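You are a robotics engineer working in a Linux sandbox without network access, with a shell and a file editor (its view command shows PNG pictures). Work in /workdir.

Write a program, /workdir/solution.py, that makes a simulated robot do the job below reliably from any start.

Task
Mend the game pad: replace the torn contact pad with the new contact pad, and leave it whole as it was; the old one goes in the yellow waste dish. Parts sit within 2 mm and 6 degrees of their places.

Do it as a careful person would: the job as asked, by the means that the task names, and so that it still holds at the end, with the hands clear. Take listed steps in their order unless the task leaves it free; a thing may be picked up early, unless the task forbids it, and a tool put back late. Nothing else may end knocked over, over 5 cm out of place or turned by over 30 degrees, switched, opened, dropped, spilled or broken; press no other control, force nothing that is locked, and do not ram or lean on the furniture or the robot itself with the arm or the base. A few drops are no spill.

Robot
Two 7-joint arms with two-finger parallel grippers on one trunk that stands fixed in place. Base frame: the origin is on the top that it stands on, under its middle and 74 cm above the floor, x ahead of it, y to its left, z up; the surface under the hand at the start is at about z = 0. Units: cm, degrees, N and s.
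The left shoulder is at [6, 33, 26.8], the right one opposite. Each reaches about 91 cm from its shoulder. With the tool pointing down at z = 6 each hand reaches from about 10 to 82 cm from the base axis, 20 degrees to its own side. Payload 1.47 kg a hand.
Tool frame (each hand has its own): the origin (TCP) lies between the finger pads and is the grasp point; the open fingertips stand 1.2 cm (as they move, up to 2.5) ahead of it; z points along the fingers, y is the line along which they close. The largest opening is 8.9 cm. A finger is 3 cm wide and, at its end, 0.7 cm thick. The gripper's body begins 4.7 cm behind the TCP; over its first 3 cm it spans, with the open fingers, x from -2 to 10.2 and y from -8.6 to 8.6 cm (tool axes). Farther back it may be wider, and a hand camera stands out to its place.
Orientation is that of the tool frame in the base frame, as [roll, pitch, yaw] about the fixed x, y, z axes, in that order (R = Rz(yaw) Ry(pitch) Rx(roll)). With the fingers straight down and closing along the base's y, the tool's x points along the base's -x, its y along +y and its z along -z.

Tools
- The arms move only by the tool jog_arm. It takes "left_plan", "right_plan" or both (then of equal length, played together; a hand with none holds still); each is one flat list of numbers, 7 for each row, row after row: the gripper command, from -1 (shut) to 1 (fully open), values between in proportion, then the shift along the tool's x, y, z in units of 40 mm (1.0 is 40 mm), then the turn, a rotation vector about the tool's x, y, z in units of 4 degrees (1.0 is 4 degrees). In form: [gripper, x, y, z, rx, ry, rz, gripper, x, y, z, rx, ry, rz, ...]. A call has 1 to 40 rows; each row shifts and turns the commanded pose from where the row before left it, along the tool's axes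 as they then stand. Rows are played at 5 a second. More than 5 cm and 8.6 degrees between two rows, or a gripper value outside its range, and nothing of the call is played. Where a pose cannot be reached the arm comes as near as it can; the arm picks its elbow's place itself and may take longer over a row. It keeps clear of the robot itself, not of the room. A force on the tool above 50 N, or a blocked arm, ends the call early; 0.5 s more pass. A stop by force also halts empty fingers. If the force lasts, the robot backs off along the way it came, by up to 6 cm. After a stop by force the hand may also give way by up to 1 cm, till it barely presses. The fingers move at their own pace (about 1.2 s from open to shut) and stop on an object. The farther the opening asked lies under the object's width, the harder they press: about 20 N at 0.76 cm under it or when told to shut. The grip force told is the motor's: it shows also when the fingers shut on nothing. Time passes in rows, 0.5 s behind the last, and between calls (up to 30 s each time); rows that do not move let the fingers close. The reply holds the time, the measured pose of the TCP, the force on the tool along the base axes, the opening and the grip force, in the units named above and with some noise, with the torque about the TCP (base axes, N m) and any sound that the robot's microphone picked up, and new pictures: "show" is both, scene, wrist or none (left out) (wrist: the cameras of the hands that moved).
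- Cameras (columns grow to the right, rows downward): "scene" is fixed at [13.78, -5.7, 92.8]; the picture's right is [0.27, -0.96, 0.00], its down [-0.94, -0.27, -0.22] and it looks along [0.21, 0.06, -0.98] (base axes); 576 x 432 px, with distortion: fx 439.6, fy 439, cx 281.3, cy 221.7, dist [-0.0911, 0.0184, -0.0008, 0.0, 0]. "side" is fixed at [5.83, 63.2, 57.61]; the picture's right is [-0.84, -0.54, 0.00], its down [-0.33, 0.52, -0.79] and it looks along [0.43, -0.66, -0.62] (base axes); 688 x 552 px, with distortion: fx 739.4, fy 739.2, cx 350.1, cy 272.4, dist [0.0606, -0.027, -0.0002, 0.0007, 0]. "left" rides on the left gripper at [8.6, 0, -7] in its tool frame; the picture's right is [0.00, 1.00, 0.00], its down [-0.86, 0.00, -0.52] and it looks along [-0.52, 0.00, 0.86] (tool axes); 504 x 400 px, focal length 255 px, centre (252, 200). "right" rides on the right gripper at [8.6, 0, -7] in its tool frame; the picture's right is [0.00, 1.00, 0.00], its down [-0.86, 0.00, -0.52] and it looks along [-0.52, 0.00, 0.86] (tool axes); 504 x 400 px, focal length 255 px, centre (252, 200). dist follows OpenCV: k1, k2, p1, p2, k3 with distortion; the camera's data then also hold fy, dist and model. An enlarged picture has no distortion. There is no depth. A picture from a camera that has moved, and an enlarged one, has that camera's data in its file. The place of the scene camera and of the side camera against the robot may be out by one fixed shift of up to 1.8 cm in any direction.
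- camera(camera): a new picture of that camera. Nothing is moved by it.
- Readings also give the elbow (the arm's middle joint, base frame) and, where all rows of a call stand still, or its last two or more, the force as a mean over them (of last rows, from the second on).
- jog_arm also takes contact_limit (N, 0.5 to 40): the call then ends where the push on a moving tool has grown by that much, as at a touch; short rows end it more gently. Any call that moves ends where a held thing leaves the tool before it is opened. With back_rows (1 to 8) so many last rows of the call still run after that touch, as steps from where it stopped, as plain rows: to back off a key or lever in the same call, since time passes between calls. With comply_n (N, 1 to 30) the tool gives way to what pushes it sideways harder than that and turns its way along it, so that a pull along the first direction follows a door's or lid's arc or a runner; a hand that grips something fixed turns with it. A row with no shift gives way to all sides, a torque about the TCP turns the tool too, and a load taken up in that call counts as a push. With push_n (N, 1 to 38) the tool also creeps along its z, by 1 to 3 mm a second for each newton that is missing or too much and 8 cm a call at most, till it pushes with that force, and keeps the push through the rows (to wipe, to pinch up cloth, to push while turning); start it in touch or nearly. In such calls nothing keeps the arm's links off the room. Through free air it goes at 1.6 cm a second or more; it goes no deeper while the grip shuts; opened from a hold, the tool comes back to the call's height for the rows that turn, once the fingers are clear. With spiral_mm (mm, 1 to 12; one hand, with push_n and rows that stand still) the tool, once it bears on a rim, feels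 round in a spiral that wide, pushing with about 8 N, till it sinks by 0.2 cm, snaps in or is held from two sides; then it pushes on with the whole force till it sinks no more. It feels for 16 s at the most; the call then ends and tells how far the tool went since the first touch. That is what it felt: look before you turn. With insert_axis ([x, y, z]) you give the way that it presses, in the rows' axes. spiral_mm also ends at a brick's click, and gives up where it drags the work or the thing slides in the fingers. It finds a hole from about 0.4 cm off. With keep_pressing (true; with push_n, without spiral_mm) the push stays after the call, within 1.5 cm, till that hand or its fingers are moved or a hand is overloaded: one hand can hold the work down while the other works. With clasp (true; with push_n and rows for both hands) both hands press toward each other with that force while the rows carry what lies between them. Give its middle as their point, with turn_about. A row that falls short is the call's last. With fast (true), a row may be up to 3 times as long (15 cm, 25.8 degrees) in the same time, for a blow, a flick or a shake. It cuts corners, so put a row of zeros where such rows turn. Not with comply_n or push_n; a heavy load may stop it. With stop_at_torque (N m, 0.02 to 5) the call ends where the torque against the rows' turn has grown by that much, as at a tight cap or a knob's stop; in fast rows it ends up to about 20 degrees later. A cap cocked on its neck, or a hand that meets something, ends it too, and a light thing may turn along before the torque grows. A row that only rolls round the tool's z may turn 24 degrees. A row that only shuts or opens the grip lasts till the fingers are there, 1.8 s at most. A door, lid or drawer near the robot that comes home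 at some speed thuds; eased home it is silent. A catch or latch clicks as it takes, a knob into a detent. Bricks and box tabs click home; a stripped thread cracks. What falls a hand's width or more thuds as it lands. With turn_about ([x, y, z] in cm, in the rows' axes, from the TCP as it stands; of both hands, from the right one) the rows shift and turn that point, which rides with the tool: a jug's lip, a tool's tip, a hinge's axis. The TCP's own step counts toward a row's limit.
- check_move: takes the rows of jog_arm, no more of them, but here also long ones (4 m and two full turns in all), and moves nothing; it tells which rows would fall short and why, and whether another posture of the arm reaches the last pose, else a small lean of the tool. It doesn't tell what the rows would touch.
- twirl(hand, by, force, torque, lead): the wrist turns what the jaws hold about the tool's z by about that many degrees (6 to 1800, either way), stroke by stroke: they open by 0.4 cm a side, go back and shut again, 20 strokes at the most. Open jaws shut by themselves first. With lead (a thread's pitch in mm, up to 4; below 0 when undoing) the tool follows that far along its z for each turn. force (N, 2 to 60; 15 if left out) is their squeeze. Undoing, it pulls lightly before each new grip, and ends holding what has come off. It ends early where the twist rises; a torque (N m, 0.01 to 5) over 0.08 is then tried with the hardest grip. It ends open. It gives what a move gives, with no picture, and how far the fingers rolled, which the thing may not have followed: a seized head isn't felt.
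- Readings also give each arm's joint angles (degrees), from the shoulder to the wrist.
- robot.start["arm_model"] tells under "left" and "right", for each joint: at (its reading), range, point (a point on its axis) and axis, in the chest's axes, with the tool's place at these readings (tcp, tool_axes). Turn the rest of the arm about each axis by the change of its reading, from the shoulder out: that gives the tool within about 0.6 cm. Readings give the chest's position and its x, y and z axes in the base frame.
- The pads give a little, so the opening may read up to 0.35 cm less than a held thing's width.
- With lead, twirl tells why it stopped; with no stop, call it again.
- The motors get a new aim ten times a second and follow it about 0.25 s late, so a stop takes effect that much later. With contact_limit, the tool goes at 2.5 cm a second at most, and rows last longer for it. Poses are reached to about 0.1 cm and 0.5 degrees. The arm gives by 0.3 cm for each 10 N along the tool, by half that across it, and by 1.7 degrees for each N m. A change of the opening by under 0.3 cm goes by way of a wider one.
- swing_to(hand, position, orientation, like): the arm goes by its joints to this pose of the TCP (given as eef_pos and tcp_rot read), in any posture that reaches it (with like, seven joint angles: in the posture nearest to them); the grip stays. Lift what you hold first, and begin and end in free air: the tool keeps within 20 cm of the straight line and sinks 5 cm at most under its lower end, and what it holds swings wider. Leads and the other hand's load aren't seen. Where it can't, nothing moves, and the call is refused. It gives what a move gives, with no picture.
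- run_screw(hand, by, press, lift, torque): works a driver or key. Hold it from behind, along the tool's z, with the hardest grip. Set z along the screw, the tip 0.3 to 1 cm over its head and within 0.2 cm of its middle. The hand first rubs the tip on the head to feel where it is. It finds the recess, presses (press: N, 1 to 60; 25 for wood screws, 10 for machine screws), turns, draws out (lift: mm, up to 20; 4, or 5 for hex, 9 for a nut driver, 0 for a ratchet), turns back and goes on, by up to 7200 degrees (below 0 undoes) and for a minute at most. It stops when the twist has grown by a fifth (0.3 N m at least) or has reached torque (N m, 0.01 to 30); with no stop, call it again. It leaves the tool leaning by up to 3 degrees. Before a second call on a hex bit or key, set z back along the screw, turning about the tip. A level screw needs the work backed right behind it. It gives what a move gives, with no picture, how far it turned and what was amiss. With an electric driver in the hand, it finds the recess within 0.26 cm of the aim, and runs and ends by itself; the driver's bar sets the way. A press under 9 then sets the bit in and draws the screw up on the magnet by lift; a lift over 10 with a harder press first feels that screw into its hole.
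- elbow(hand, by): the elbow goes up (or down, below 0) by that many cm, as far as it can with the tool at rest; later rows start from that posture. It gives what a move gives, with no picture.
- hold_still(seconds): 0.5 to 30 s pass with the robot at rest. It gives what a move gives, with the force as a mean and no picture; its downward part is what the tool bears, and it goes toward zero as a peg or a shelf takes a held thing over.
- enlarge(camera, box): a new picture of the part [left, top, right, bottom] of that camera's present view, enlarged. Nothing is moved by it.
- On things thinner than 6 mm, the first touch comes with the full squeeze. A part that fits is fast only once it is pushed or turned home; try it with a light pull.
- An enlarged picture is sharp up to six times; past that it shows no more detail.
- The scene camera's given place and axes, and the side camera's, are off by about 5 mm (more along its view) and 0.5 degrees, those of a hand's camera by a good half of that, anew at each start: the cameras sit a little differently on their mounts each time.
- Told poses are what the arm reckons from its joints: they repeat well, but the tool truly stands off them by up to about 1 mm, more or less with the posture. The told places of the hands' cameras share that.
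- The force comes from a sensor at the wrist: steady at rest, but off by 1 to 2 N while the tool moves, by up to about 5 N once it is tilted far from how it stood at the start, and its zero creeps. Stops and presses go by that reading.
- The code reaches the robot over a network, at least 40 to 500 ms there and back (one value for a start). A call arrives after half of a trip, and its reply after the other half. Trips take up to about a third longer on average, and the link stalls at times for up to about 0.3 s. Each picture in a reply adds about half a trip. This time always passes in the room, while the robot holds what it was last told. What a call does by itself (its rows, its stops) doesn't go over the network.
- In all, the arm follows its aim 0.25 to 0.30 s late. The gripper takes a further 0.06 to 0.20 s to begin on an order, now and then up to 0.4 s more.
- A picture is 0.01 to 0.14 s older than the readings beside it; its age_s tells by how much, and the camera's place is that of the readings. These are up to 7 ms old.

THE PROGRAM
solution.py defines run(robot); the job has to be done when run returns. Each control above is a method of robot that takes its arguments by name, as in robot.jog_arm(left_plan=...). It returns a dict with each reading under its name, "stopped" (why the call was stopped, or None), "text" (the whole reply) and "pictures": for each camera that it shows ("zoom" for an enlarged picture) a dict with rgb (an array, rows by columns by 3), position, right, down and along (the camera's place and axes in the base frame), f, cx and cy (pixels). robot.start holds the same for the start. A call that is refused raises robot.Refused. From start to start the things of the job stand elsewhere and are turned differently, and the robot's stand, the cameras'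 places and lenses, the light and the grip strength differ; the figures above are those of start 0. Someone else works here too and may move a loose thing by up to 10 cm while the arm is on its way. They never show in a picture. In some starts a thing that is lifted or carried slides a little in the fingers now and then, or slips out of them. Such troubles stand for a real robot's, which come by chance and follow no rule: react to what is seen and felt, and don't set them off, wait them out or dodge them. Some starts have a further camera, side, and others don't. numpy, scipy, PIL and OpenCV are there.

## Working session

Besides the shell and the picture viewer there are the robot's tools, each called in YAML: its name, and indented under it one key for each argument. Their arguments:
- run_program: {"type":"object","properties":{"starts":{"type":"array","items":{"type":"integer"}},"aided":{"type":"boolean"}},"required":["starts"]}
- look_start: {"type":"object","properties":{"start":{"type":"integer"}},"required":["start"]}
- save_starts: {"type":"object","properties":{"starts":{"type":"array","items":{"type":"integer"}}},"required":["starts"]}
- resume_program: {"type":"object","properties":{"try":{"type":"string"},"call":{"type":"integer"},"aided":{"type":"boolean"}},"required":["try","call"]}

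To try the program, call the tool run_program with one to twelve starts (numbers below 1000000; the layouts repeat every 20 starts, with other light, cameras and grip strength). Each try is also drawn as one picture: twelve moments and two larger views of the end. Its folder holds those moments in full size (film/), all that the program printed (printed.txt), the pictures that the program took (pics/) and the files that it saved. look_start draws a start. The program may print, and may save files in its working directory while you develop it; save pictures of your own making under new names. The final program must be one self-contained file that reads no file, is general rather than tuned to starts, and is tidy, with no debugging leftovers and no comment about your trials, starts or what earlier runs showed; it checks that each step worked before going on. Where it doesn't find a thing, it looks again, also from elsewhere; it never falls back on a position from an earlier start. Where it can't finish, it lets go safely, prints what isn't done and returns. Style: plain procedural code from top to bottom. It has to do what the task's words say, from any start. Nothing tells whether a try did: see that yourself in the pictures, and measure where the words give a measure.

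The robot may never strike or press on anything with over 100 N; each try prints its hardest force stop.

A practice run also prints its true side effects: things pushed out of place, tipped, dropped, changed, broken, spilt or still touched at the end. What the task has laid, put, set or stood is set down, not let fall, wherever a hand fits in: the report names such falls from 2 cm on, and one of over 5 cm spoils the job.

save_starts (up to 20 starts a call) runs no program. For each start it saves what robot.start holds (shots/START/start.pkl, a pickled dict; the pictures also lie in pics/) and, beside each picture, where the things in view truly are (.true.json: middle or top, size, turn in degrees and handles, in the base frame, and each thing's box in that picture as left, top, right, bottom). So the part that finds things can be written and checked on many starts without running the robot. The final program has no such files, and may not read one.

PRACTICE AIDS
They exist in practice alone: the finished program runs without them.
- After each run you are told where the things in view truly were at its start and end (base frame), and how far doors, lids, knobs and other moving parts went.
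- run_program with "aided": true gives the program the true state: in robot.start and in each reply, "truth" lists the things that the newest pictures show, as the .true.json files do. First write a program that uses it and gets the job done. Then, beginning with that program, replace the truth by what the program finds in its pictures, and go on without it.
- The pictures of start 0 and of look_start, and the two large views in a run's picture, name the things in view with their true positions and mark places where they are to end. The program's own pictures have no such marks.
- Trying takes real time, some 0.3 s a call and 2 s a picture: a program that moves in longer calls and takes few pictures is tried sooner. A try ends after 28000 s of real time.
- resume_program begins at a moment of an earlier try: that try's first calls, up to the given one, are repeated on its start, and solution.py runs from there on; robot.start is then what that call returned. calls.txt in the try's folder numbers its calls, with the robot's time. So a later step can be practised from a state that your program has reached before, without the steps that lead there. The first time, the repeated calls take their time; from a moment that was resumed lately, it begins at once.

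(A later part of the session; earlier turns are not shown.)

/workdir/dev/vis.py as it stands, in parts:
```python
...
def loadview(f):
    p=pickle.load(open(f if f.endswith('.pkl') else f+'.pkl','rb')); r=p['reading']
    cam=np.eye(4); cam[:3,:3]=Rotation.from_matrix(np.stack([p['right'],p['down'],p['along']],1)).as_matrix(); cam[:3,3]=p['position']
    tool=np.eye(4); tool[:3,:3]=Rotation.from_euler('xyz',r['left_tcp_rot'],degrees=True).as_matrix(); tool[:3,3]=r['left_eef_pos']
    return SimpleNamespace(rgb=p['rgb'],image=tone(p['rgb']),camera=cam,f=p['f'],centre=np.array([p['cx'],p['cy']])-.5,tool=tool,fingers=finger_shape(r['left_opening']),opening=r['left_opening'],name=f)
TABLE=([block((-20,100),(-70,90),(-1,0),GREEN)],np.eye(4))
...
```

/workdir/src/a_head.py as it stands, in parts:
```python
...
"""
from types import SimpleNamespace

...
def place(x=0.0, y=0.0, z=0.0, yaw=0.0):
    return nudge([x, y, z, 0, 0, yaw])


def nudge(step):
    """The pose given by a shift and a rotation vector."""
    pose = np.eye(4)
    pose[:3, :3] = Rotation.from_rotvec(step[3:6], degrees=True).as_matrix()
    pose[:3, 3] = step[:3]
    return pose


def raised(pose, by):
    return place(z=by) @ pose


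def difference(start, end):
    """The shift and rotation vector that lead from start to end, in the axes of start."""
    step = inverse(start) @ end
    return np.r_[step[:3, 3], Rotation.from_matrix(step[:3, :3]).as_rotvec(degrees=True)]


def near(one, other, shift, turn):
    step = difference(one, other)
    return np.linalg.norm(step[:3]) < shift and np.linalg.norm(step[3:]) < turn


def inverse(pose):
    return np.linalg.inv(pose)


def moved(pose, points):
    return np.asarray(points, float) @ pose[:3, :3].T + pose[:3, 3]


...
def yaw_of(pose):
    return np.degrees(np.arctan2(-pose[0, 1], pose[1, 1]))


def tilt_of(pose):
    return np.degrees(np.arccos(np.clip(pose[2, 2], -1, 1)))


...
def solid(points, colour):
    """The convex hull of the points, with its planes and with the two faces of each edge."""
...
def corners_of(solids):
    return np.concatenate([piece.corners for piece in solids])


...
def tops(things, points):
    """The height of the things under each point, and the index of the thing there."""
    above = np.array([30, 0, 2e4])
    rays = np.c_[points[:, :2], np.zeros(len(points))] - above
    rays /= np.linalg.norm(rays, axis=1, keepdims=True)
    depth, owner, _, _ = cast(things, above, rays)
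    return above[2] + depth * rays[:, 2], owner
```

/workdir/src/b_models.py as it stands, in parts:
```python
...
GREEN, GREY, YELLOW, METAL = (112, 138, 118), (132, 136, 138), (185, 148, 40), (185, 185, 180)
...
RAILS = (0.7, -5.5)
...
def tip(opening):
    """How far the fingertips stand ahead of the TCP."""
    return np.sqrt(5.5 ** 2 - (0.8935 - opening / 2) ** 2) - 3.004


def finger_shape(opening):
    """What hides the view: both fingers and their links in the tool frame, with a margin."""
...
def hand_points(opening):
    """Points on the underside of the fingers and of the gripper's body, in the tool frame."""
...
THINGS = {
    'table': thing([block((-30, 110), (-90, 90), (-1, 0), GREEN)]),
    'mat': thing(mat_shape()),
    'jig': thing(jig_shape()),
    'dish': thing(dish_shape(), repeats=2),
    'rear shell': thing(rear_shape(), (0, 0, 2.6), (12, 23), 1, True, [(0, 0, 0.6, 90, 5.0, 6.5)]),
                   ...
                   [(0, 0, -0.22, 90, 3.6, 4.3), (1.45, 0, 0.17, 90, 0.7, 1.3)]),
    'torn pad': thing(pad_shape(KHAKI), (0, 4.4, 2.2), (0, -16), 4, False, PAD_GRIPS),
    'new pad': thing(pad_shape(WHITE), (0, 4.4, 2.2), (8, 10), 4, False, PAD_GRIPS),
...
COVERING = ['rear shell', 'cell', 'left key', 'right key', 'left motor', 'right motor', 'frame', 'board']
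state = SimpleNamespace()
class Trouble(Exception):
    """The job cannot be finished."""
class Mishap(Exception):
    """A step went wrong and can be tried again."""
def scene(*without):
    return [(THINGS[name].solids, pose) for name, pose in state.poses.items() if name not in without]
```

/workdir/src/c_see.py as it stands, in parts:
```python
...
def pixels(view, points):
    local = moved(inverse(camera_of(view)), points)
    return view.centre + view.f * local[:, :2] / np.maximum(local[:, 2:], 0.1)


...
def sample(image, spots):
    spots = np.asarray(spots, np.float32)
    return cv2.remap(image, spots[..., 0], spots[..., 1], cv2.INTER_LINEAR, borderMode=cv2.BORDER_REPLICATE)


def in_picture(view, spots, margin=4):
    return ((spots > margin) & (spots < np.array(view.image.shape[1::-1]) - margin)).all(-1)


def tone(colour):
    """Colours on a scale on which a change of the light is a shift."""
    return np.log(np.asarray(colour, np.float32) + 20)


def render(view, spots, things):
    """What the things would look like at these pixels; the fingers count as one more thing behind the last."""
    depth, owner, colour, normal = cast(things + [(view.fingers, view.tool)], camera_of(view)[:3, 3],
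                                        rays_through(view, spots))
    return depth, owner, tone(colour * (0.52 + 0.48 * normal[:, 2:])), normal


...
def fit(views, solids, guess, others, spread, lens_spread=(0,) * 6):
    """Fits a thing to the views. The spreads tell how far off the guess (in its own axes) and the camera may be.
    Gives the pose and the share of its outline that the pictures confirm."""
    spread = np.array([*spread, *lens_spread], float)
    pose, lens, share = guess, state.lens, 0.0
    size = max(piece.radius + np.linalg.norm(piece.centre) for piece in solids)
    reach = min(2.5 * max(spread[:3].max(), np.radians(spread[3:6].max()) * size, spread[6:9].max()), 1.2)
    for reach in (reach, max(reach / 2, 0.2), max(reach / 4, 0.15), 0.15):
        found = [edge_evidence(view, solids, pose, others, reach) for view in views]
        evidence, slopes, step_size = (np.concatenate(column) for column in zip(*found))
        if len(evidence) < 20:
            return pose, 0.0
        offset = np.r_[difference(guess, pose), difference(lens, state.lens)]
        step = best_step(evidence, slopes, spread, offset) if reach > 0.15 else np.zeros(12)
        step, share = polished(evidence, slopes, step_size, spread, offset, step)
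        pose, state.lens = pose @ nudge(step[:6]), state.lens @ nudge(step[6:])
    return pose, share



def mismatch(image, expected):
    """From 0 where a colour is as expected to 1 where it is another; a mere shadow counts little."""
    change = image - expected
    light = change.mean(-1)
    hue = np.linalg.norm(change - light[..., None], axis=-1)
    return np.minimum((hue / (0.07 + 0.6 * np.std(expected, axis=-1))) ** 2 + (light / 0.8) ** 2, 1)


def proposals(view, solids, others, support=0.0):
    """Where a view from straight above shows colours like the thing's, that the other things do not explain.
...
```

```bash
cd /workdir; cat > src/d_move.py <<'EOF'


# --------------------------------------------------------------------------------------------- moving

DOWN = np.diag([-1.0, 1.0, -1.0, 1.0])
SHOULDER = np.array([6.0, 33.0])
CELL = 0.5
GRID = np.stack(np.meshgrid(np.arange(0, 80, CELL), np.arange(-45, 55, CELL), indexing='ij'), -1)


def tool_pose():
    pose = place(*state.reading['left_eef_pos'])
    pose[:3, :3] = Rotation.from_euler('xyz', state.reading['left_tcp_rot'], degrees=True).as_matrix()
    return pose


def bearing_of(tool):
    return np.degrees(np.arctan2(*(tool[:2, 3] - SHOULDER)[::-1]))


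def wrist_of(tool):
    """How far the hand is turned against the arm; the wrist cannot go round through zero."""
    return (yaw_of(tool) - bearing_of(tool) + 10) % 360 - 10


def way(start, end, step, turn_step=7.5):
    """Poses on the straight line from start to end, turning the way that the wrist can go."""
    turn = bearing_of(end) + wrist_of(end) - bearing_of(start) - wrist_of(start)
    lean = difference(place(yaw=turn) @ start, end) * [0, 0, 0, 1, 1, 1]
    shift = end[:3, 3] - start[:3, 3]
    count = int(max(np.linalg.norm(shift) / step, (abs(turn) + np.linalg.norm(lean)) / turn_step)) + 1
    poses = []
    for share in np.arange(1, count + 1) / count:
        poses.append(place(yaw=turn * share) @ start @ nudge(lean * share))
        poses[-1][:3, 3] = start[:3, 3] + shift * share
    return poses


def rows_along(poses):
    return [float(value) for before, after in zip([state.aim] + poses, poses)
            for value in (state.grip, *difference(before, after) / 4)]


def follow(poses, touch=None):
    """Moves the tool through the poses and keeps the sounds. Tells whether it got to the last one."""
    for first in range(0, len(poses), 40):
        stretch = poses[first:first + 40]
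        limit = {'contact_limit': touch} if touch else {}
        state.reading = state.robot.jog_arm(left_plan=rows_along(stretch), **limit)
        state.sounds += re.findall('snap|pop', ''.join(re.findall('heard:.*', state.reading['text'])))
        if state.reading['stopped'] or 'out of reach' in state.reading['text']:
            state.aim = tool_pose()
            if 'left the tool' in (state.reading['stopped'] or ''):
                raise Mishap('it slipped out of the fingers')
            return False
        state.aim = stretch[-1] @ nudge(difference(stretch[-1], tool_pose()) / 2)
    return True


def move(target, step, touch=None):
    return follow(way(state.aim, target, step), touch)


def set_opening(width):
    grip = float(np.clip(width / 4.44 - 1, -1, 1))
    if grip != state.grip:
        state.grip = grip
        follow([state.aim])


def overhead(tool):
    """The tool pose, raised so far that the hand and what it holds pass over everything on the table."""
    points = hand_points(state.reading['left_opening'])
    if state.load:
        points = np.r_[points, moved(state.held, corners_of(THINGS[state.load].solids))]
    highest = max(moved(pose, corners_of(solids))[:, 2].max() for solids, pose in scene(state.load))
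    return raised(tool, max(0.0, highest + (0.45 if state.load else 1.2) - moved(tool, points)[:, 2].min()))


def cross(target):
    """Goes straight up if need be, and then across to above the target."""
    start, end = overhead(state.aim), overhead(target)
    poses = way(state.aim, start, 1.5) + [start] if start[2, 3] > state.aim[2, 3] + 0.15 else []
    if not follow(poses + way(start, end, 3.0)):
        raise Mishap('the hand did not get there')


def on_grid(values, points):
    return ndimage.map_coordinates(values, ((points[:, :2] - GRID[0, 0]) / CELL).T, order=0, mode='nearest')


def has_room(tool, openings, *without):
    points = np.concatenate([moved(tool, hand_points(opening)) for opening in openings])
    return (points[:, 2] > np.maximum(tops(scene(*without), points)[0], on_grid(state.strange, points)) - 0.02).all()


def reachable(tool):
    if not 12 < wrist_of(tool) < 325:
        return False
    poses = way(overhead(state.aim), overhead(tool), 5.0, 20.0)
    points = np.concatenate([moved(pose, hand_points(8.9)) for pose in poses[len(poses) // 2:]])
    if (points[:, 2] < on_grid(state.strange, points)).any():
        return False
    return 'every row is in reach' in state.robot.check_move(left_plan=rows_along(poses + [tool]))['text']


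def swing(hand, position, yaw, joints):
    state.reading = state.robot.swing_to(hand=hand, position=position, orientation=[180, 0, yaw - 180], like=joints)
    state.aim = tool_pose()
EOF
cat > src/e_find.py <<'EOF'


# -------------------------------------------------------------------------------------------- finding

SURE = 0.45
SURVEY = [(30, -2), (32, 22), (42, -12), (20, 8)]


def view_of(picture):
    camera = place(*picture['position'])
    camera[:3, :3] = Rotation.from_matrix(np.c_[picture['right'], picture['down'], picture['along']]).as_matrix()
    return SimpleNamespace(image=tone(picture['rgb']) - state.tint, camera=camera, f=picture['f'],
                           centre=np.array([picture['cx'], picture['cy']]) - 0.5, tool=tool_pose(),
                           fingers=finger_shape(state.reading['left_opening']))


def look(solids=None, pose=None, margin=1.0):
    """A picture from the hand camera; given a thing, it is enlarged round that."""
    whole = view_of(state.robot.start['pictures']['left'])
    whole.camera = tool_pose() @ state.mount
    full = size = np.array(whole.image.shape[1::-1])
    if solids:
        spots = pixels(whole, moved(pose, corners_of(solids)))
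        border = 2 * margin * whole.f / np.linalg.norm(pose[:3, 3] - whole.camera[:3, 3])
        size = full * np.clip(((np.ptp(spots, axis=0) + border) / full).max(), 0.3, 1)
    if size[0] > 0.9 * full[0]:
        return view_of(state.robot.camera(camera='left')['pictures']['left'])
    corner = np.clip((spots.min(0) + spots.max(0) - size) / 2, 0, full - size)
    box = [int(value) for value in (*corner, *(corner + size))]
    return view_of(state.robot.enlarge(camera='left', box=box)['pictures']['zoom'])


def look_from(point, distance, pitch, headings, count, *zoom):
    """Views of the point from as many of the headings as are wanted and can be reached."""
    views = []
    set_opening(8.88)
    for heading in headings:
        tool = place(yaw=heading) @ nudge([0, 0, 0, 0, pitch, 0]) @ DOWN
        tool[:3, 3] = point - moved(tool @ state.mount, [0, 0, distance])
        if len(views) < count and reachable(tool):
            cross(tool)
            views.append(look(*zoom))
    return views


def look_down(x, y, height):
    """A view from straight above the place, in a list; from nearer to the middle if the arm cannot get there."""
    for share in (0, 0.25, 0.5):
        views = look_from([x + share * (32 - x), y + share * (5 - y), 0], height, 31.1, (90, 135, 180, 45), 1)
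        if views:
            return views
    return []


def candidates(view, solids, others):
    """Groups of proposed poses, one group for each place within the arm's range."""
    groups = []
    for pose, score in proposals(view, solids, others):
        if score > 0.12 and 4 < pose[0, 3] < 70 and -40 < pose[1, 3] < 55:
            same = [group for group in groups if np.linalg.norm(group[0][:2, 3] - pose[:2, 3]) < 3.5]
            (same[0] if same else groups).append(pose if same else [pose])
    return groups[:3]


def find_game_pad():
    """Finds the closed game pad in its jig. Seen from three sides, it also shows how the camera sits."""
    closed = THINGS['jig'].solids + [solid(moved(THINGS[name].seat, piece.corners), piece.colour) for name in
                                     ('rear shell', 'left key', 'right key') for piece in THINGS[name].solids]
    for view in survey():
        for guess, *_ in candidates(view, closed, scene()):
            views = look_from(moved(guess, [-1.8, 0, 2.5]), 20, 0, (90, 180, 0, 135, 45), 3, closed, guess, 2.0)
            state.lens = np.eye(4)
            pose, _ = fit(views, closed, guess, scene(), (0.6, 0.6, 0, 0, 0, 3), (0.3, 0.3, 0.5, 0.3, 0.3, 0.3))
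            pose, share = fit(views, closed, pose, scene(), (0.1, 0.1, 0, 0, 0, 1), (0.1, 0.1, 0.1, 0.2, 0.2, 0.2))
            if share > 0.35 and len(views) > 1:
                state.poses['jig'] = pose
                for name in COVERING + ['torn pad']:
                    state.poses[name] = pose @ THINGS[name].seat
                return
    raise Trouble('the game pad was not found')


def survey():
    """Views of the whole table from above; each is taken when it is first asked for."""
    for index, (x, y) in enumerate(SURVEY):
        if index == len(state.survey):
            state.survey.append(look_down(x, y, 46))
        yield from state.survey[index]


def map_strange_things():
    """Gives whatever else the survey shows on the table a height that grows from its edge inward."""
    points = np.c_[GRID.reshape(-1, 2), np.zeros(GRID[..., 0].size)]
    odd, seen = np.zeros(len(points)), np.zeros(len(points))
    for view in itertools.islice(survey(), 2):
        spots = pixels(view, points)
        owner = render(view, spots, scene())[1]
        shown = in_picture(view, spots) & (owner < len(state.poses))
        colours = sample(view.image, spots.reshape(GRID.shape)).reshape(-1, 3)
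        odd += shown * (owner == 0) * mismatch(colours, tone(GREEN))
        seen += shown
    odd = (odd > 0.7 * seen).reshape(GRID.shape[:2])
    nearest = ndimage.distance_transform_edt(seen.reshape(odd.shape) == 0, return_indices=True)[1]
    odd = ndimage.binary_opening(odd[tuple(nearest)], iterations=3)
    state.strange = 1.4 * CELL * ndimage.distance_transform_edt(odd)


def resting(name, pose):
    """The pose laid flat on what is under the thing, if it is nearly so."""
    corners = corners_of(THINGS[name].solids)
    low, high = corners.min(0) * 0.85, corners.max(0) * 0.85
    footprint = np.mgrid[low[0]:high[0]:12j, low[1]:high[1]:12j, 0:1].reshape(3, -1).T
    level = tops(scene(name) if THINGS[name].grips or name == 'dish' else scene(name)[:1], moved(pose, footprint))[0].max()
    if tilt_of(pose) < 4 and abs(pose[2, 3] - level) < 0.3:
        return place(pose[0, 3], pose[1, 3], level, yaw_of(pose))
    return None


def search(name):
    """Looks for a thing from above, first round its last place, and takes a close look at what could be it."""
    solids, last = THINGS[name].solids, state.poses.get(name)
    size = np.linalg.norm(corners_of(solids), axis=1).max()
    loose = 0 if last is None else 1
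    if last is None:
        views = survey()
    else:
        views = (view for x, y, height in [(*last[:2, 3], 28)] + [(x, y, 40) for x, y in SURVEY]
                 for view in look_down(x, y, height))
    for view in views:
        for guesses in candidates(view, solids, scene(name)):
            middle = moved(guesses[0], corners_of(solids).mean(0))
            close = look_from(middle, 14.5 + 0.8 * size, 0, (90, 180, 135, 20, 45, 225), 2, solids, guesses[0], 2.5)
            fits = [fit(close + [view], solids, guess, scene(name), (0.6, 0.6, 0.3 * loose, 7 * loose, 7 * loose, 7))
                    for guess in guesses[:8]]
            pose, share = max(fits, key=lambda result: result[1])
            if share > SURE and close:
                flat = resting(name, pose)
                if flat is not None:
                    pose, _ = fit(close, solids, flat, scene(name), (0.15, 0.15, 0, 0, 0, 2))
                turns = [pose @ place(yaw=yaw) for yaw in range(0, 360, 360 // THINGS[name].repeats)]
                state.poses[name] = pose if last is None else max(turns, key=lambda turn: turn[:3, 0] @ last[:3, 0])
                return
    raise Trouble(f'the {name} was not found')


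def check(name, shift, turn):
    """Fits a resting thing to a new picture. Tells whether it is there, about where it was."""
    solids, pose = THINGS[name].solids, state.poses[name]
    pose, share = fit([look(solids, pose)], solids, pose, scene(name), (shift, shift, 0, 0, 0, turn))
    if share > SURE:
        state.poses[name] = pose
    return share > SURE
EOF
cat > src/f_work.py <<'EOF'


# ------------------------------------------------------------------------------------------- handling

FEELING = [(0, 0), (0.1, 0), (-0.1, 0), (0, 0.12), (0, -0.12), (0.2, 0), (-0.2, 0), (0.12, 0.2), (-0.12, -0.2),
           (-0.12, 0.2), (0.12, -0.2)]


def seat_of(name):
    return state.poses['jig'] @ THINGS[name].seat


def in_seat(name, seat, shift=0.3, turn=5):
    return any(near(state.poses[name] @ place(yaw=yaw), seat, shift, turn)
               for yaw in range(0, 360, 360 // THINGS[name].repeats))


def possible_grips(name, pose):
    """Ways to grip the part as it lies, the most usual first."""
    options = []
    reach = np.ptp(corners_of(THINGS[name].solids)[:, 1]) > 8
    for (rank, (x, y, z, heading, width, opening)), turn, flip, slide, lift, level in itertools.product(
            enumerate(THINGS[name].grips), range(0, 360, 90 if THINGS[name].repeats == 4 else 360), (0, 180),
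            (0, -0.6, 0.6, -1.2, 1.2) + reach * (-2.5, 2.5, -4, 4), (0, 0.1, 0.2), range(1 + (tilt_of(pose) > 1))):
        hold = place(x, y, z + lift + tip(width), heading) @ place(slide, yaw=flip) @ DOWN
        lying = pose @ place(yaw=turn)
        tool = lying @ hold
        if level:
            tool = tool @ nudge([0, 0, tip(width), np.degrees(np.arcsin(tool[2, 1])), 0, 0]) @ place(z=-tip(width))
        cost = 3 * rank + flip / 120 + abs(slide) + 8 * lift + 0.5 * level + abs(wrist_of(tool) - 120) / 400
        if abs(slide) < 0.7 or width > 1 and (reach or slide * x <= 0):
            options.append(SimpleNamespace(cost=cost, turn=turn, tool=tool, hold=hold, width=width, opening=opening))
    return sorted(options, key=lambda option: option.cost)


def choose_grip(name, for_seat):
    """A grip for which the hand has room where the part lies and, if that can be had, also at its seat."""
    seated = in_seat(name, seat_of(name))
    options = possible_grips(name, seat_of(name) if seated else state.poses[name])
    for fitting in (True, False)[not for_seat:]:
        refused = []
        for grip in options:
            places = [grip.tool] + fitting * [seat_of(name) @ grip.hold]
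            if any(near(tool, other, 1.5, 10) for tool in places for other in refused):
                continue
            if all(has_room(tool, (grip.opening, grip.width), name) for tool in places):
                far = [tool for tool in places if not reachable(tool)]
                refused += far
                if not far:
                    grip.fits = fitting and tilt_of(state.poses[name]) < 2
                    grip.tool = state.poses[name] @ inverse(seat_of(name)) @ grip.tool if seated else grip.tool
                    return grip
    return None


def locate(name):
    """Looks at the part from above the place where it would be gripped; searches if it is not there."""
    grip = choose_grip(name, False)
    if grip is not None:
        cross(raised(grip.tool, 3.0))
    if grip is None or not check(name, 0.25, 3):
        search(name)


def pick(name, for_seat):
    """Grips the part and notes how it sits in the hand. Tells whether it can go into its seat like that."""
    grip = choose_grip(name, for_seat)
    if grip is None:
        raise Trouble(f'the {name} lies where the fingers cannot grip it')
    roomy = not in_seat(name, seat_of(name)) and has_room(grip.tool, [grip.opening + 0.9], name)
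    set_opening(grip.opening + 0.6 * roomy)
    state.poses[name] = before = state.poses[name] @ place(yaw=grip.turn)
    if not near(raised(grip.tool, state.aim[2, 3] - grip.tool[2, 3]), state.aim, 0.5, 5):
        cross(grip.tool)
    move(raised(grip.tool, 1.7), 1.2)
    move(grip.tool, 0.3, touch=4)
    if tool_pose()[2, 3] > grip.tool[2, 3] + 0.2:
        raise Mishap('the fingers met something')
    if not check(name, 0.12, 1.5) or not near(before, state.poses[name], 0.3, 6):
        raise Mishap('it is not between the fingers')
    state.seats.setdefault(name, state.poses[name])
    offset = difference(state.poses[name] @ grip.hold, tool_pose()) * [1, 0, 1, 0, 1, 0]
    set_opening(grip.width - 0.8)
    state.load, state.held, state.width = name, inverse(grip.hold @ nudge(offset)), grip.width
    state.room = grip.opening
    check_grip()
    return grip.fits


def check_grip():
    if abs(state.reading['left_opening'] - state.width) > 0.25:
        raise Mishap('the fingers do not hold it')


def carry(goal, height):
    """Carries the held part to that height over the goal and looks how it sits in the hand now.
    Tells whether it has kept its place there."""
    name, before = state.load, state.held
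    cross(raised(goal, height) @ inverse(state.held))
    move(raised(goal, height) @ inverse(state.held), 1.0)
    check_grip()
    solids, pose = THINGS[name].solids, tool_pose() @ state.held
    axes = np.abs(state.held[:3, :3].T)
    pose, share = fit([look(solids, pose)], solids, pose, scene(name), np.r_[axes @ (0.03, 0.1, 0.12), axes @ (0.2, 0.6, 0.8)])
    if share > SURE:
        state.held = inverse(tool_pose()) @ pose
    return share > SURE and near(before, state.held, 0.3, 3)


def release():
    """Opens the fingers as far as there was room for them, and lifts the hand clear."""
    if state.load:
        state.poses[state.load] = tool_pose() @ state.held
        state.load = None
        set_opening(state.room)
    move(overhead(state.aim), 1.0)


def set_down(goal):
    """Lowers the held part on to the goal until it touches, and lets go. Tells whether it did."""
    name = state.load
    target = goal @ inverse(state.held)
    move(raised(target, -0.5), 0.18, touch=3)
    check_grip()
    if tool_pose()[2, 3] > target[2, 3] + 0.6:
        return False
    release()
    state.poses[name] = goal
    return True


def free_places(name):
    """Poses in which the held part can be laid aside, with room for the fingers; the board goes on a rail."""
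    rails = [state.poses['mat'] @ place(x, 0, 1.2) for x in RAILS]
    rails = [place(*rail[:3, 3], yaw_of(state.poses['jig'])) for rail in rails]
    others = scene(name)
    if name == 'board':
        for rail in rails:
            if tops(others, moved(rail, np.mgrid[-2:2:9j, -6:6:25j, 0:1].reshape(3, -1).T))[0].max() < 1.3:
                yield rail
    elif in_seat('board', seat_of('board')):
        others.append((THINGS['board'].solids, rails[0]))
    height, owner = (values.reshape(GRID.shape[:2]) for values in tops(others, GRID.reshape(-1, 2)))
    taken = ndimage.binary_dilation((owner > 2) | (state.strange > 0), iterations=2) | (height > 0.5)
    taken |= (np.linalg.norm(GRID - SHOULDER, axis=2) < 17) | (np.linalg.norm(GRID, axis=2) < 10)
    wish = moved(state.poses['jig'], [*THINGS[name].aside, 0])[:2]
    for yaw in (yaw_of(state.poses['jig']), yaw_of(tool_pose() @ state.held)):
        fingers = hand_points(state.room + 0.6)
        points = np.r_[corners_of(THINGS[name].solids), moved(inverse(state.held), fingers[fingers[:, 2] > 0])]
        points = moved(place(yaw=yaw), points)[:, :2]
        size = ((np.ptp(points, axis=0) + 2.6) / CELL).astype(int) | 1
        level = ndimage.maximum_filter(height, size)
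        flat = ~ndimage.maximum_filter(taken, size) & (level < ndimage.minimum_filter(height, size) + 0.05)
        spots, levels = GRID[flat] - (points.min(0) + points.max(0)) / 2, level[flat]
        costs = np.linalg.norm(spots - wish, axis=1) + 3 * np.maximum(26 - np.linalg.norm(spots - SHOULDER, axis=1), 0)
        for _ in range(min(12, len(spots))):
            best = costs.argmin()
            yield place(*spots[best], levels[best], yaw)
            costs[np.linalg.norm(spots - spots[best], axis=1) < 3] += 1e3


def lay_aside():
    name = state.load
    for goal in free_places(name):
        if reachable(goal @ inverse(state.held)):
            carry(goal, 1.0)
            if set_down(goal):
                return goal
    raise Trouble(f'there is no place to lay the {name}')


def insert():
    """Lowers the held part into its seat, feeling round where it catches. Tells whether it went home."""
    name = state.load
    seat = state.seats[name]
    for x, y in FEELING:
        target = seat @ place(x, y) @ inverse(state.held)
        if (x, y) != (0, 0):
            clear = tool_pose()[2, 3] + 0.35
            move(raised(state.aim, 0.35), 0.4)
            move(raised(target, clear - target[2, 3]), 0.4)
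        state.sounds = []
        move(raised(target, -0.4), 0.15, touch=3)
        if tool_pose()[2, 3] < target[2, 3] + 0.25 and 'snap' not in state.sounds:
            move(raised(target, -0.6), 0.11, touch=8)
        check_grip()
        if state.sounds[-1:] == ['snap'] if THINGS[name].snaps else tool_pose()[2, 3] < target[2, 3] + 0.15:
            release()
            state.poses[name] = seat
            return state.sounds[-1:] != ['pop']
    return False


def put_in_dish():
    """Sets the held part down in the middle of the dish, if the dish is still where it was."""
    dish = state.poses['dish']
    goals = [dish @ place(0, 0, 0.4, yaw) for yaw in range(0, 360, 90)]
    goals.sort(key=lambda goal: abs(wrist_of(goal @ inverse(state.held)) - 120))
    for goal in goals:
        if reachable(goal @ inverse(state.held)):
            carry(goal, 2.6)
            state.poses[state.load] = tool_pose() @ state.held
            if check('dish', 0.4, 3) and near(dish, state.poses['dish'], 1.0, 20):
                move(raised(goal, 0.8) @ inverse(state.held), 1.0)
                return set_down(goal)
            break
    return False


def in_dish(name):
    x, y, z = difference(state.poses['dish'], state.poses[name])[:3]
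    return abs(x) < 4 and abs(y) < 3 and z < 0.8


def bring(name, where):
    """Brings a part 'aside', to the 'dish' or to its 'seat', and goes on until a look shows it there."""
    laid, home = None, False
    for _ in range(10):
        try:
            if where == 'dish' and not home:
                search('dish')
            locate(name)
            if {'aside': laid is not None and near(laid, state.poses[name], 1.0, 20),
                    'dish': where == 'dish' and in_dish(name),
                    'seat': home and in_seat(name, state.seats.get(name), 0.2, 4)}[where]:
                if where == 'seat':
                    state.poses[name] = seat_of(name)
                return
            laid, home = None, False
            fits = pick(name, where == 'seat')
            if where == 'dish':
                home = put_in_dish()
            elif fits and carry(state.seats[name], 1.6):
                home = insert()
            if state.load:
                laid = lay_aside()
        except Mishap as mishap:
            print(f'{name}: {mishap}; trying again')
            release()
    raise Trouble(f'the {name} could not be brought to its place')


# -------------------------------------------------------------------------------------------- the job

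def get_ready(robot):
    """Moves the right arm out of the way and finds everything on the table."""
    vars(state).update(robot=robot, reading=robot.start, grip=1.0, load=None, sounds=[], survey=[], seats={},
                       poses={'table': np.eye(4)}, lens=np.eye(4), tint=np.zeros(3), strange=np.zeros(GRID.shape[:2]))
    start = view_of(robot.start['pictures']['left'])
    state.mount = inverse(start.tool) @ start.camera
    greenish = start.image[start.image @ [-0.5, 1, -0.5] > 0.08]
    state.tint = np.median(greenish, axis=0) - tone(GREEN)
    swing('right', [46.3, -35.1, 47.1], 340, [-3, -8, 0, 85, 0, 103, -163])
    swing('left', [38.6, 14.2, 30.1], 90, [30, -20, 0, 125, 0, 75, -60])
    find_game_pad()
    for name in ('mat', 'dish', 'new pad'):
        search(name)
    map_strange_things()


def run(robot):
    steps = ([(name, 'aside') for name in COVERING] + [('torn pad', 'dish')]
             + [(name, 'seat') for name in ['new pad'] + COVERING[::-1]])
    try:
        get_ready(robot)
        while steps:
            if 'torn pad' in state.seats:
                state.seats['new pad'] = state.seats['torn pad']
            bring(*steps[0])
            steps.pop(0)
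        print('The new contact pad is in, the game pad is closed and the torn pad lies in the dish.')
    except (Trouble, Mishap, robot.Refused) as trouble:
        print(f'Not finished: {trouble}. Still to do:', ', '.join(f'{name} ({where})' for name, where in steps))
        if state.load:
            move(raised(state.aim, -6), 0.3, touch=3)
        release()
    move(raised(state.aim, 8), 3.0)
EOF
sed -i 's/^from types import SimpleNamespace/import itertools\nimport re\nfrom types import SimpleNamespace/' src/a_head.py
cat > dev/hook.py <<'EOF'


# ---- development logging
import pickle as _pk, traceback as _tb, time as _time
_LOG = open('log.txt', 'w'); _N = [0]; _truth = [[]]; _depth = [0]
def _log(*a): _LOG.write('  ' * _depth[0] + ' '.join(str(x) for x in a) + '\n'); _LOG.flush()
_print = print
def print(*a): _log('PRINT', *a); _print(*a)
def _s(p):
    return '(%.2f %.2f %.2f y%.1f t%.1f)' % (*p[:3, 3], yaw_of(p), min(tilt_of(p), 180 - tilt_of(p)))
def _d(d): return '[%.2f %.2f %.2f | %.1f %.1f %.1f]' % tuple(d)
def _name(solids):
    for n, t in THINGS.items():
        if t.solids is solids: return n
    return 'closed'
class _Robot:
    def __init__(s, r): s.r = r; s.start = r.start; s.Refused = r.Refused
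    def __getattr__(s, k):
        f = getattr(s.r, k)
        def g(**kw):
            r = f(**kw)
            if k in ('camera', 'enlarge'):
                _N[0] += 1; pic = list(r['pictures'].values())[0]; _truth[0] = r.get('truth') or []
                cv2.imwrite('v%03d.jpg' % _N[0], pic['rgb'][:, :, ::-1], [cv2.IMWRITE_JPEG_QUALITY, 97])
                d = {a: b for a, b in pic.items() if a != 'rgb'}
                d.update(reading={a: b for a, b in state.reading.items() if a not in ('pictures', 'arm_model', 'truth')},
                         poses=dict(state.poses), lens=state.lens, tint=state.tint, truth=_truth[0], load=state.load)
                _pk.dump(d, open('v%03d.pkl' % _N[0], 'wb'))
            if k == 'check_move' and 'every row' not in r['text']: _log('unreach', r['text'][:110])
            return r
        return g
_fit = fit
def fit(views, solids, guess, others, spread, *a):
    p, s = _fit(views, solids, guess, others, spread, *a)
    _log('fit v%03d' % _N[0], _name(solids), 'share %.2f' % s, _s(p), _d(difference(guess, p)), _d(difference(np.eye(4), state.lens)) if a else '', 'LOW' if s < SURE + .08 else '')
    _pk.dump((_name(solids), guess, p, spread, len(views)), open('v%03d.fit' % _N[0], 'ab'))
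    return p, s
_follow = follow
def follow(poses, touch=None):
    ok = None
    try:
        ok = _follow(poses, touch); return ok
    finally:
        r = state.reading; snd = re.findall('heard:.*', r['text'])
        if touch or not ok or snd:
            _log('move t=%.0f' % r['time_s'], 'touch', touch, 'ok' if ok else 'STOP', 'off %.2f %.2f %.2f' % tuple(tool_pose()[:3, 3] - poses[-1][:3, 3]),
                 'F', r['left_ft_force'], 'o', r['left_opening'], ' '.join(snd).upper(), '' if touch and 'changed by' in (r['stopped'] or '') else (r['stopped'] or '')[:90])
def _wrap(n, tell):
    f = globals()[n]
    def g(*a, **k):
        _log(n, *[x if isinstance(x, (str, bool)) else _s(x) for x in a if isinstance(x, (str, bool, np.ndarray))], 't=%.0f' % state.reading['time_s'], 'j3=%.0f' % state.reading['left_joint angles'][2])
        _depth[0] += 1
        try:
            r = f(*a, **k)
            if tell: _log('->', tell(r))
            return r
        finally: _depth[0] -= 1
    globals()[n] = g
for _n in ('bring', 'search', 'lay_aside', 'put_in_dish'): _wrap(_n, None)
for _n in ('insert', 'carry'): _wrap(_n, str)
_wrap('pick', lambda r: '%s o=%.2f g=%.0f F=%s tool %s' % (r, state.reading['left_opening'], state.reading['left_grasp_force'], state.reading['left_ft_force'], _s(tool_pose())))
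_run = run
def run(robot):
    try: _run(_Robot(robot))
    except Exception: _log(_tb.format_exc()); raise
    finally: _pk.dump(dict(strange=state.strange, poses=state.poses), open('end.pkl', 'wb')); _log('END t=%.0f cpu=%.0f' % (state.reading['time_s'], _time.process_time()))
EOF
cat > dev/build.sh <<'EOF'
#!/bin/bash
cd /workdir; cat src/a_head.py src/b_models.py src/c_see.py src/d_move.py src/e_find.py src/f_work.py > /tmp/final.py
if [ "$1" = final ]; then cp /tmp/final.py solution.py; else cat /tmp/final.py dev/hook.py "$@" > solution.py; fi
python -m py_compile solution.py && wc -l /tmp/final.py
EOF
chmod +x dev/build.sh; dev/build.sh
```

```text
1052 /tmp/final.py
```

run_program:
  starts: [10]
  aided: true

```text
start 10: the program ran to its end; ended at 114 s after 73 calls; force stops 0; side effects: none; picture: runs/018_start10/film.png
truly, at the start (base frame, cm): new contact pad middle [36.0, 6.0, 0.3], turned 80.0 degrees; game pad front shell middle [25.2, 6.0, 2.9], turned -90.0 degrees; shoulder key middle [29.1, 9.8, 3.1], turned -90.0 degrees; shoulder key middle [29.1, 2.2, 3.1], turned -90.0 degrees; game pad rear shell middle [25.2, 6.0, 3.7], turned -90.0 degrees; yellow waste dish top [29.2, -15.0, 0.4], turned -56.0 degrees; game pad leaflet middle [53.6, 6.0, 13.3], turned -90.0 degrees; waste dish middle [29.2, -15.0, 1.2], turned -56.0 degrees; parts mat middle [27.2, 29.5, 0.6], turned -90.0 degrees
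truly, at the end (base frame, cm): new contact pad middle [36.0, 6.0, 0.3], turned 80.0 degrees; game pad front shell middle [25.2, 6.0, 2.9], turned -90.0 degrees; shoulder key middle [29.1, 9.8, 3.1], turned -90.0 degrees; shoulder key middle [29.1, 2.2, 3.1], turned -90.0 degrees; game pad rear shell middle [25.2, 6.0, 3.7], turned -90.0 degrees; yellow waste dish top [29.2, -15.0, 0.4], turned -56.0 degrees; waste dish middle [29.2, -15.0, 1.2], turned -56.0 degrees; game pad leaflet middle [53.6, 6.0, 13.3], turned -90.0 degrees
Not finished: the dish was not found. Still to do: rear shell (aside), cell (aside), left key (aside), right key (aside), left motor (aside), right motor (aside), frame (aside), board (aside), torn pad (dish), new pad (seat), board (seat), frame (seat), right motor (seat), left motor (seat), right key (seat), left key (seat), cell (seat), rear shell (seat)
```

```bash
cd /workdir; cut -c1-150 runs/018_start10/log.txt | head -120
```

```text
fit v004 closed share 0.50 (26.98 6.00 -0.00 y0.1 t0.0) [-0.09 0.37 0.00 | 0.0 0.0 0.1] [0.02 0.12 -0.40 | -0.1 -0.0 -0.0] LOW
fit v004 closed share 0.52 (26.98 6.00 -0.00 y0.1 t0.0) [-0.00 0.00 0.00 | 0.0 0.0 0.0] [0.02 0.12 -0.40 | -0.1 -0.0 -0.0] LOW
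search mat t=21 j3=6
  fit v006 mat share 0.36 (27.94 29.37 -0.00 y0.2 t0.0) [0.62 0.85 0.00 | 0.0 0.0 0.2]  LOW
  fit v006 mat share 0.26 (26.96 29.36 -0.00 y-179.9 t0.0) [0.36 -0.85 0.00 | 0.0 0.0 0.1]  LOW
  fit v006 mat share 0.18 (27.95 27.57 -0.00 y0.2 t0.0) [1.41 0.24 0.00 | 0.0 0.0 -9.8]  LOW
  fit v006 mat share 0.07 (26.96 27.15 -0.00 y-179.9 t0.0) [-0.37 -0.00 0.00 | 0.0 0.0 -9.9]  LOW
  fit v006 mat share 0.05 (28.12 25.50 -0.00 y156.9 t0.0) [-0.82 -0.14 0.00 | 0.0 0.0 -3.1]  LOW
  fit v006 mat share 0.11 (27.71 25.44 -0.00 y-7.6 t0.0) [0.45 -0.06 0.00 | 0.0 0.0 12.4]  LOW
  fit v008 mat share 0.07 (26.07 25.09 -0.00 y19.0 t0.0) [-0.10 0.19 0.00 | 0.0 0.0 -1.0]  LOW
  fit v008 mat share 0.03 (25.84 24.96 -0.00 y-161.0 t0.0) [0.36 -0.15 0.00 | 0.0 0.0 -1.0]  LOW
  fit v010 mat share 0.06 (22.41 34.11 -0.00 y96.7 t0.0) [0.18 -0.42 0.00 | 0.0 0.0 6.7]  LOW
  fit v010 mat share 0.09 (21.99 34.88 -0.00 y-90.5 t0.0) [-0.95 0.00 0.00 | 0.0 0.0 -0.5]  LOW
  fit v010 mat share 0.07 (23.66 32.99 -0.00 y84.7 t0.0) [0.13 0.13 0.00 | 0.0 0.0 4.7]  LOW
  fit v010 mat share 0.04 (23.30 33.23 -0.00 y-101.3 t0.0) [-0.30 -0.53 0.00 | 0.0 0.0 -1.3]  LOW
  fit v013 mat share 0.46 (27.86 29.49 -0.00 y-0.0 t0.0) [0.59 0.43 0.00 | 0.0 0.0 -0.0]  LOW
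  fit v013 mat share 0.40 (26.96 29.49 -0.00 y180.0 t0.0) [0.32 -0.44 0.00 | 0.0 0.0 -0.0]  LOW
  fit v013 mat share 0.05 (28.46 29.67 -0.00 y21.3 t0.0) [0.54 -0.01 0.00 | 0.0 0.0 -8.7]  LOW
  fit v013 mat share 0.05 (28.21 29.42 -0.00 y-153.4 t0.0) [-0.19 0.10 0.00 | 0.0 0.0 -3.4]  LOW
  fit v013 mat share 0.07 (28.27 28.82 -0.00 y148.5 t0.0) [-0.06 0.24 0.00 | 0.0 0.0 -1.5]  LOW
  fit v013 mat share 0.04 (28.77 29.33 -0.00 y-26.8 t0.0) [0.23 0.45 0.00 | 0.0 0.0 3.2]  LOW
  fit v013 mat share 0.03 (27.44 28.18 -0.00 y47.1 t0.0) [0.25 -0.00 0.00 | 0.0 0.0 -2.9]  LOW
  fit v013 mat share 0.05 (26.75 28.61 -0.00 y-134.0 t0.0) [-0.14 -0.81 0.00 | 0.0 0.0 -4.0]  LOW
  fit v013 mat share 0.45 (27.86 29.49 -0.00 y-0.0 t0.0) [-0.00 0.00 0.00 | 0.0 0.0 -0.0]  LOW
search dish t=60 j3=13
  fit v015 dish share 0.45 (29.27 -15.14 -0.00 y123.7 t0.0) [0.56 0.45 0.00 | 0.0 0.0 3.7]  LOW
  fit v015 dish share 0.45 (29.27 -15.14 -0.00 y-56.4 t0.0) [-0.57 -0.45 0.00 | 0.0 0.0 3.6]  LOW
  fit v015 dish share 0.15 (27.96 -14.80 -0.00 y33.8 t0.0) [-0.70 -0.44 0.00 | 0.0 0.0 -6.2]  LOW
  fit v015 dish share 0.15 (27.92 -14.83 -0.00 y-146.1 t0.0) [0.75 0.44 0.00 | 0.0 0.0 -6.1]  LOW
  fit v015 dish share 0.25 (29.02 -16.51 -0.00 y33.5 t0.0) [-0.82 0.41 0.00 | 0.0 0.0 3.5]  LOW
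  fit v015 dish share 0.23 (29.02 -16.51 -0.00 y-146.4 t0.0) [0.82 -0.40 0.00 | 0.0 0.0 3.6]  LOW
  fit v015 dish share 0.45 (29.27 -15.15 -0.00 y123.8 t0.0) [-0.06 0.07 0.00 | 0.0 0.0 -26.2]  LOW
  fit v015 dish share 0.33 (29.23 -15.00 -0.00 y-54.4 t0.0) [-0.05 0.04 0.00 | 0.0 0.0 -24.4]  LOW
  fit v017 dish share 0.04 (28.47 -11.57 -0.00 y27.8 t0.0) [0.20 0.38 0.00 | 0.0 0.0 7.8]  LOW
  fit v017 dish share 0.04 (28.41 -11.55 -0.00 y-152.2 t0.0) [-0.15 -0.42 0.00 | 0.0 0.0 7.8]  LOW
  fit v017 dish share 0.03 (28.31 -11.70 -0.00 y42.4 t0.0) [0.37 -0.00 0.00 | 0.0 0.0 -7.6]  LOW
  fit v017 dish share 0.03 (28.24 -11.86 -0.00 y-134.9 t0.0) [-0.21 0.05 0.00 | 0.0 0.0 -4.9]  LOW
  fit v017 dish share 0.03 (29.31 -12.30 -0.00 y142.9 t0.0) [-0.35 0.10 0.00 | 0.0 0.0 2.9]  LOW
  fit v017 dish share 0.03 (29.02 -12.24 -0.00 y-38.6 t0.0) [0.10 -0.25 0.00 | 0.0 0.0 1.4]  LOW
  fit v020 dish share 0.19 (30.69 -15.45 -0.00 y33.7 t0.0) [0.61 0.34 0.00 | 0.0 0.0 3.7]  LOW
  fit v020 dish share 0.19 (30.69 -15.45 -0.00 y-146.4 t0.0) [-0.61 -0.34 0.00 | 0.0 0.0 3.6]  LOW
  fit v020 dish share 0.43 (29.25 -15.08 -0.00 y123.6 t0.0) [-0.40 -0.53 0.00 | 0.0 0.0 3.6]  LOW
  fit v020 dish share 0.42 (29.25 -15.08 -0.00 y-56.4 t0.0) [0.40 0.53 0.00 | 0.0 0.0 3.6]  LOW
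  fit v020 dish share 0.23 (29.22 -15.21 -0.00 y128.4 t0.0) [0.43 0.09 0.00 | 0.0 0.0 -21.6]  LOW
  fit v020 dish share 0.39 (29.25 -15.09 -0.00 y-55.9 t0.0) [-0.47 0.03 0.00 | 0.0 0.0 -25.9]  LOW
  fit v020 dish share 0.11 (29.57 -15.94 -0.00 y98.5 t0.0) [-0.59 -0.29 0.00 | 0.0 0.0 8.5]  LOW
  fit v020 dish share 0.10 (29.14 -15.40 -0.00 y-84.2 t0.0) [0.05 -0.15 0.00 | 0.0 0.0 5.8]  LOW
  fit v023 dish share 0.40 (29.14 -14.98 -0.00 y123.5 t0.0) [-0.73 -0.39 0.00 | 0.0 0.0 3.5]  LOW
  fit v023 dish share 0.40 (29.14 -14.98 -0.00 y-56.4 t0.0) [0.73 0.39 0.00 | 0.0 0.0 3.6]  LOW
  fit v023 dish share 0.19 (27.79 -14.66 -0.00 y33.9 t0.0) [-0.83 -0.85 0.00 | 0.0 0.0 3.9]  LOW
  fit v023 dish share 0.19 (27.79 -14.66 -0.00 y-146.4 t0.0) [0.84 0.85 0.00 | 0.0 0.0 3.6]  LOW
  fit v023 dish share 0.40 (29.14 -14.99 -0.00 y123.5 t0.0) [-0.35 -0.10 0.00 | 0.0 0.0 -26.5]  LOW
  fit v023 dish share 0.39 (29.14 -14.98 -0.00 y-56.4 t0.0) [0.35 0.10 0.00 | 0.0 0.0 -26.4]  LOW
  fit v023 dish share 0.10 (29.01 -15.02 -0.00 y92.5 t0.0) [-0.13 0.12 0.00 | 0.0 0.0 2.5]  LOW
  fit v023 dish share 0.09 (29.03 -15.08 -0.00 y-85.9 t0.0) [0.18 -0.11 0.00 | 0.0 0.0 4.1]  LOW
PRINT Not finished: the dish was not found. Still to do: rear shell (aside), cell (aside), left key (aside), right key (aside), left motor (aside), ri
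END t=114 cpu=13
```

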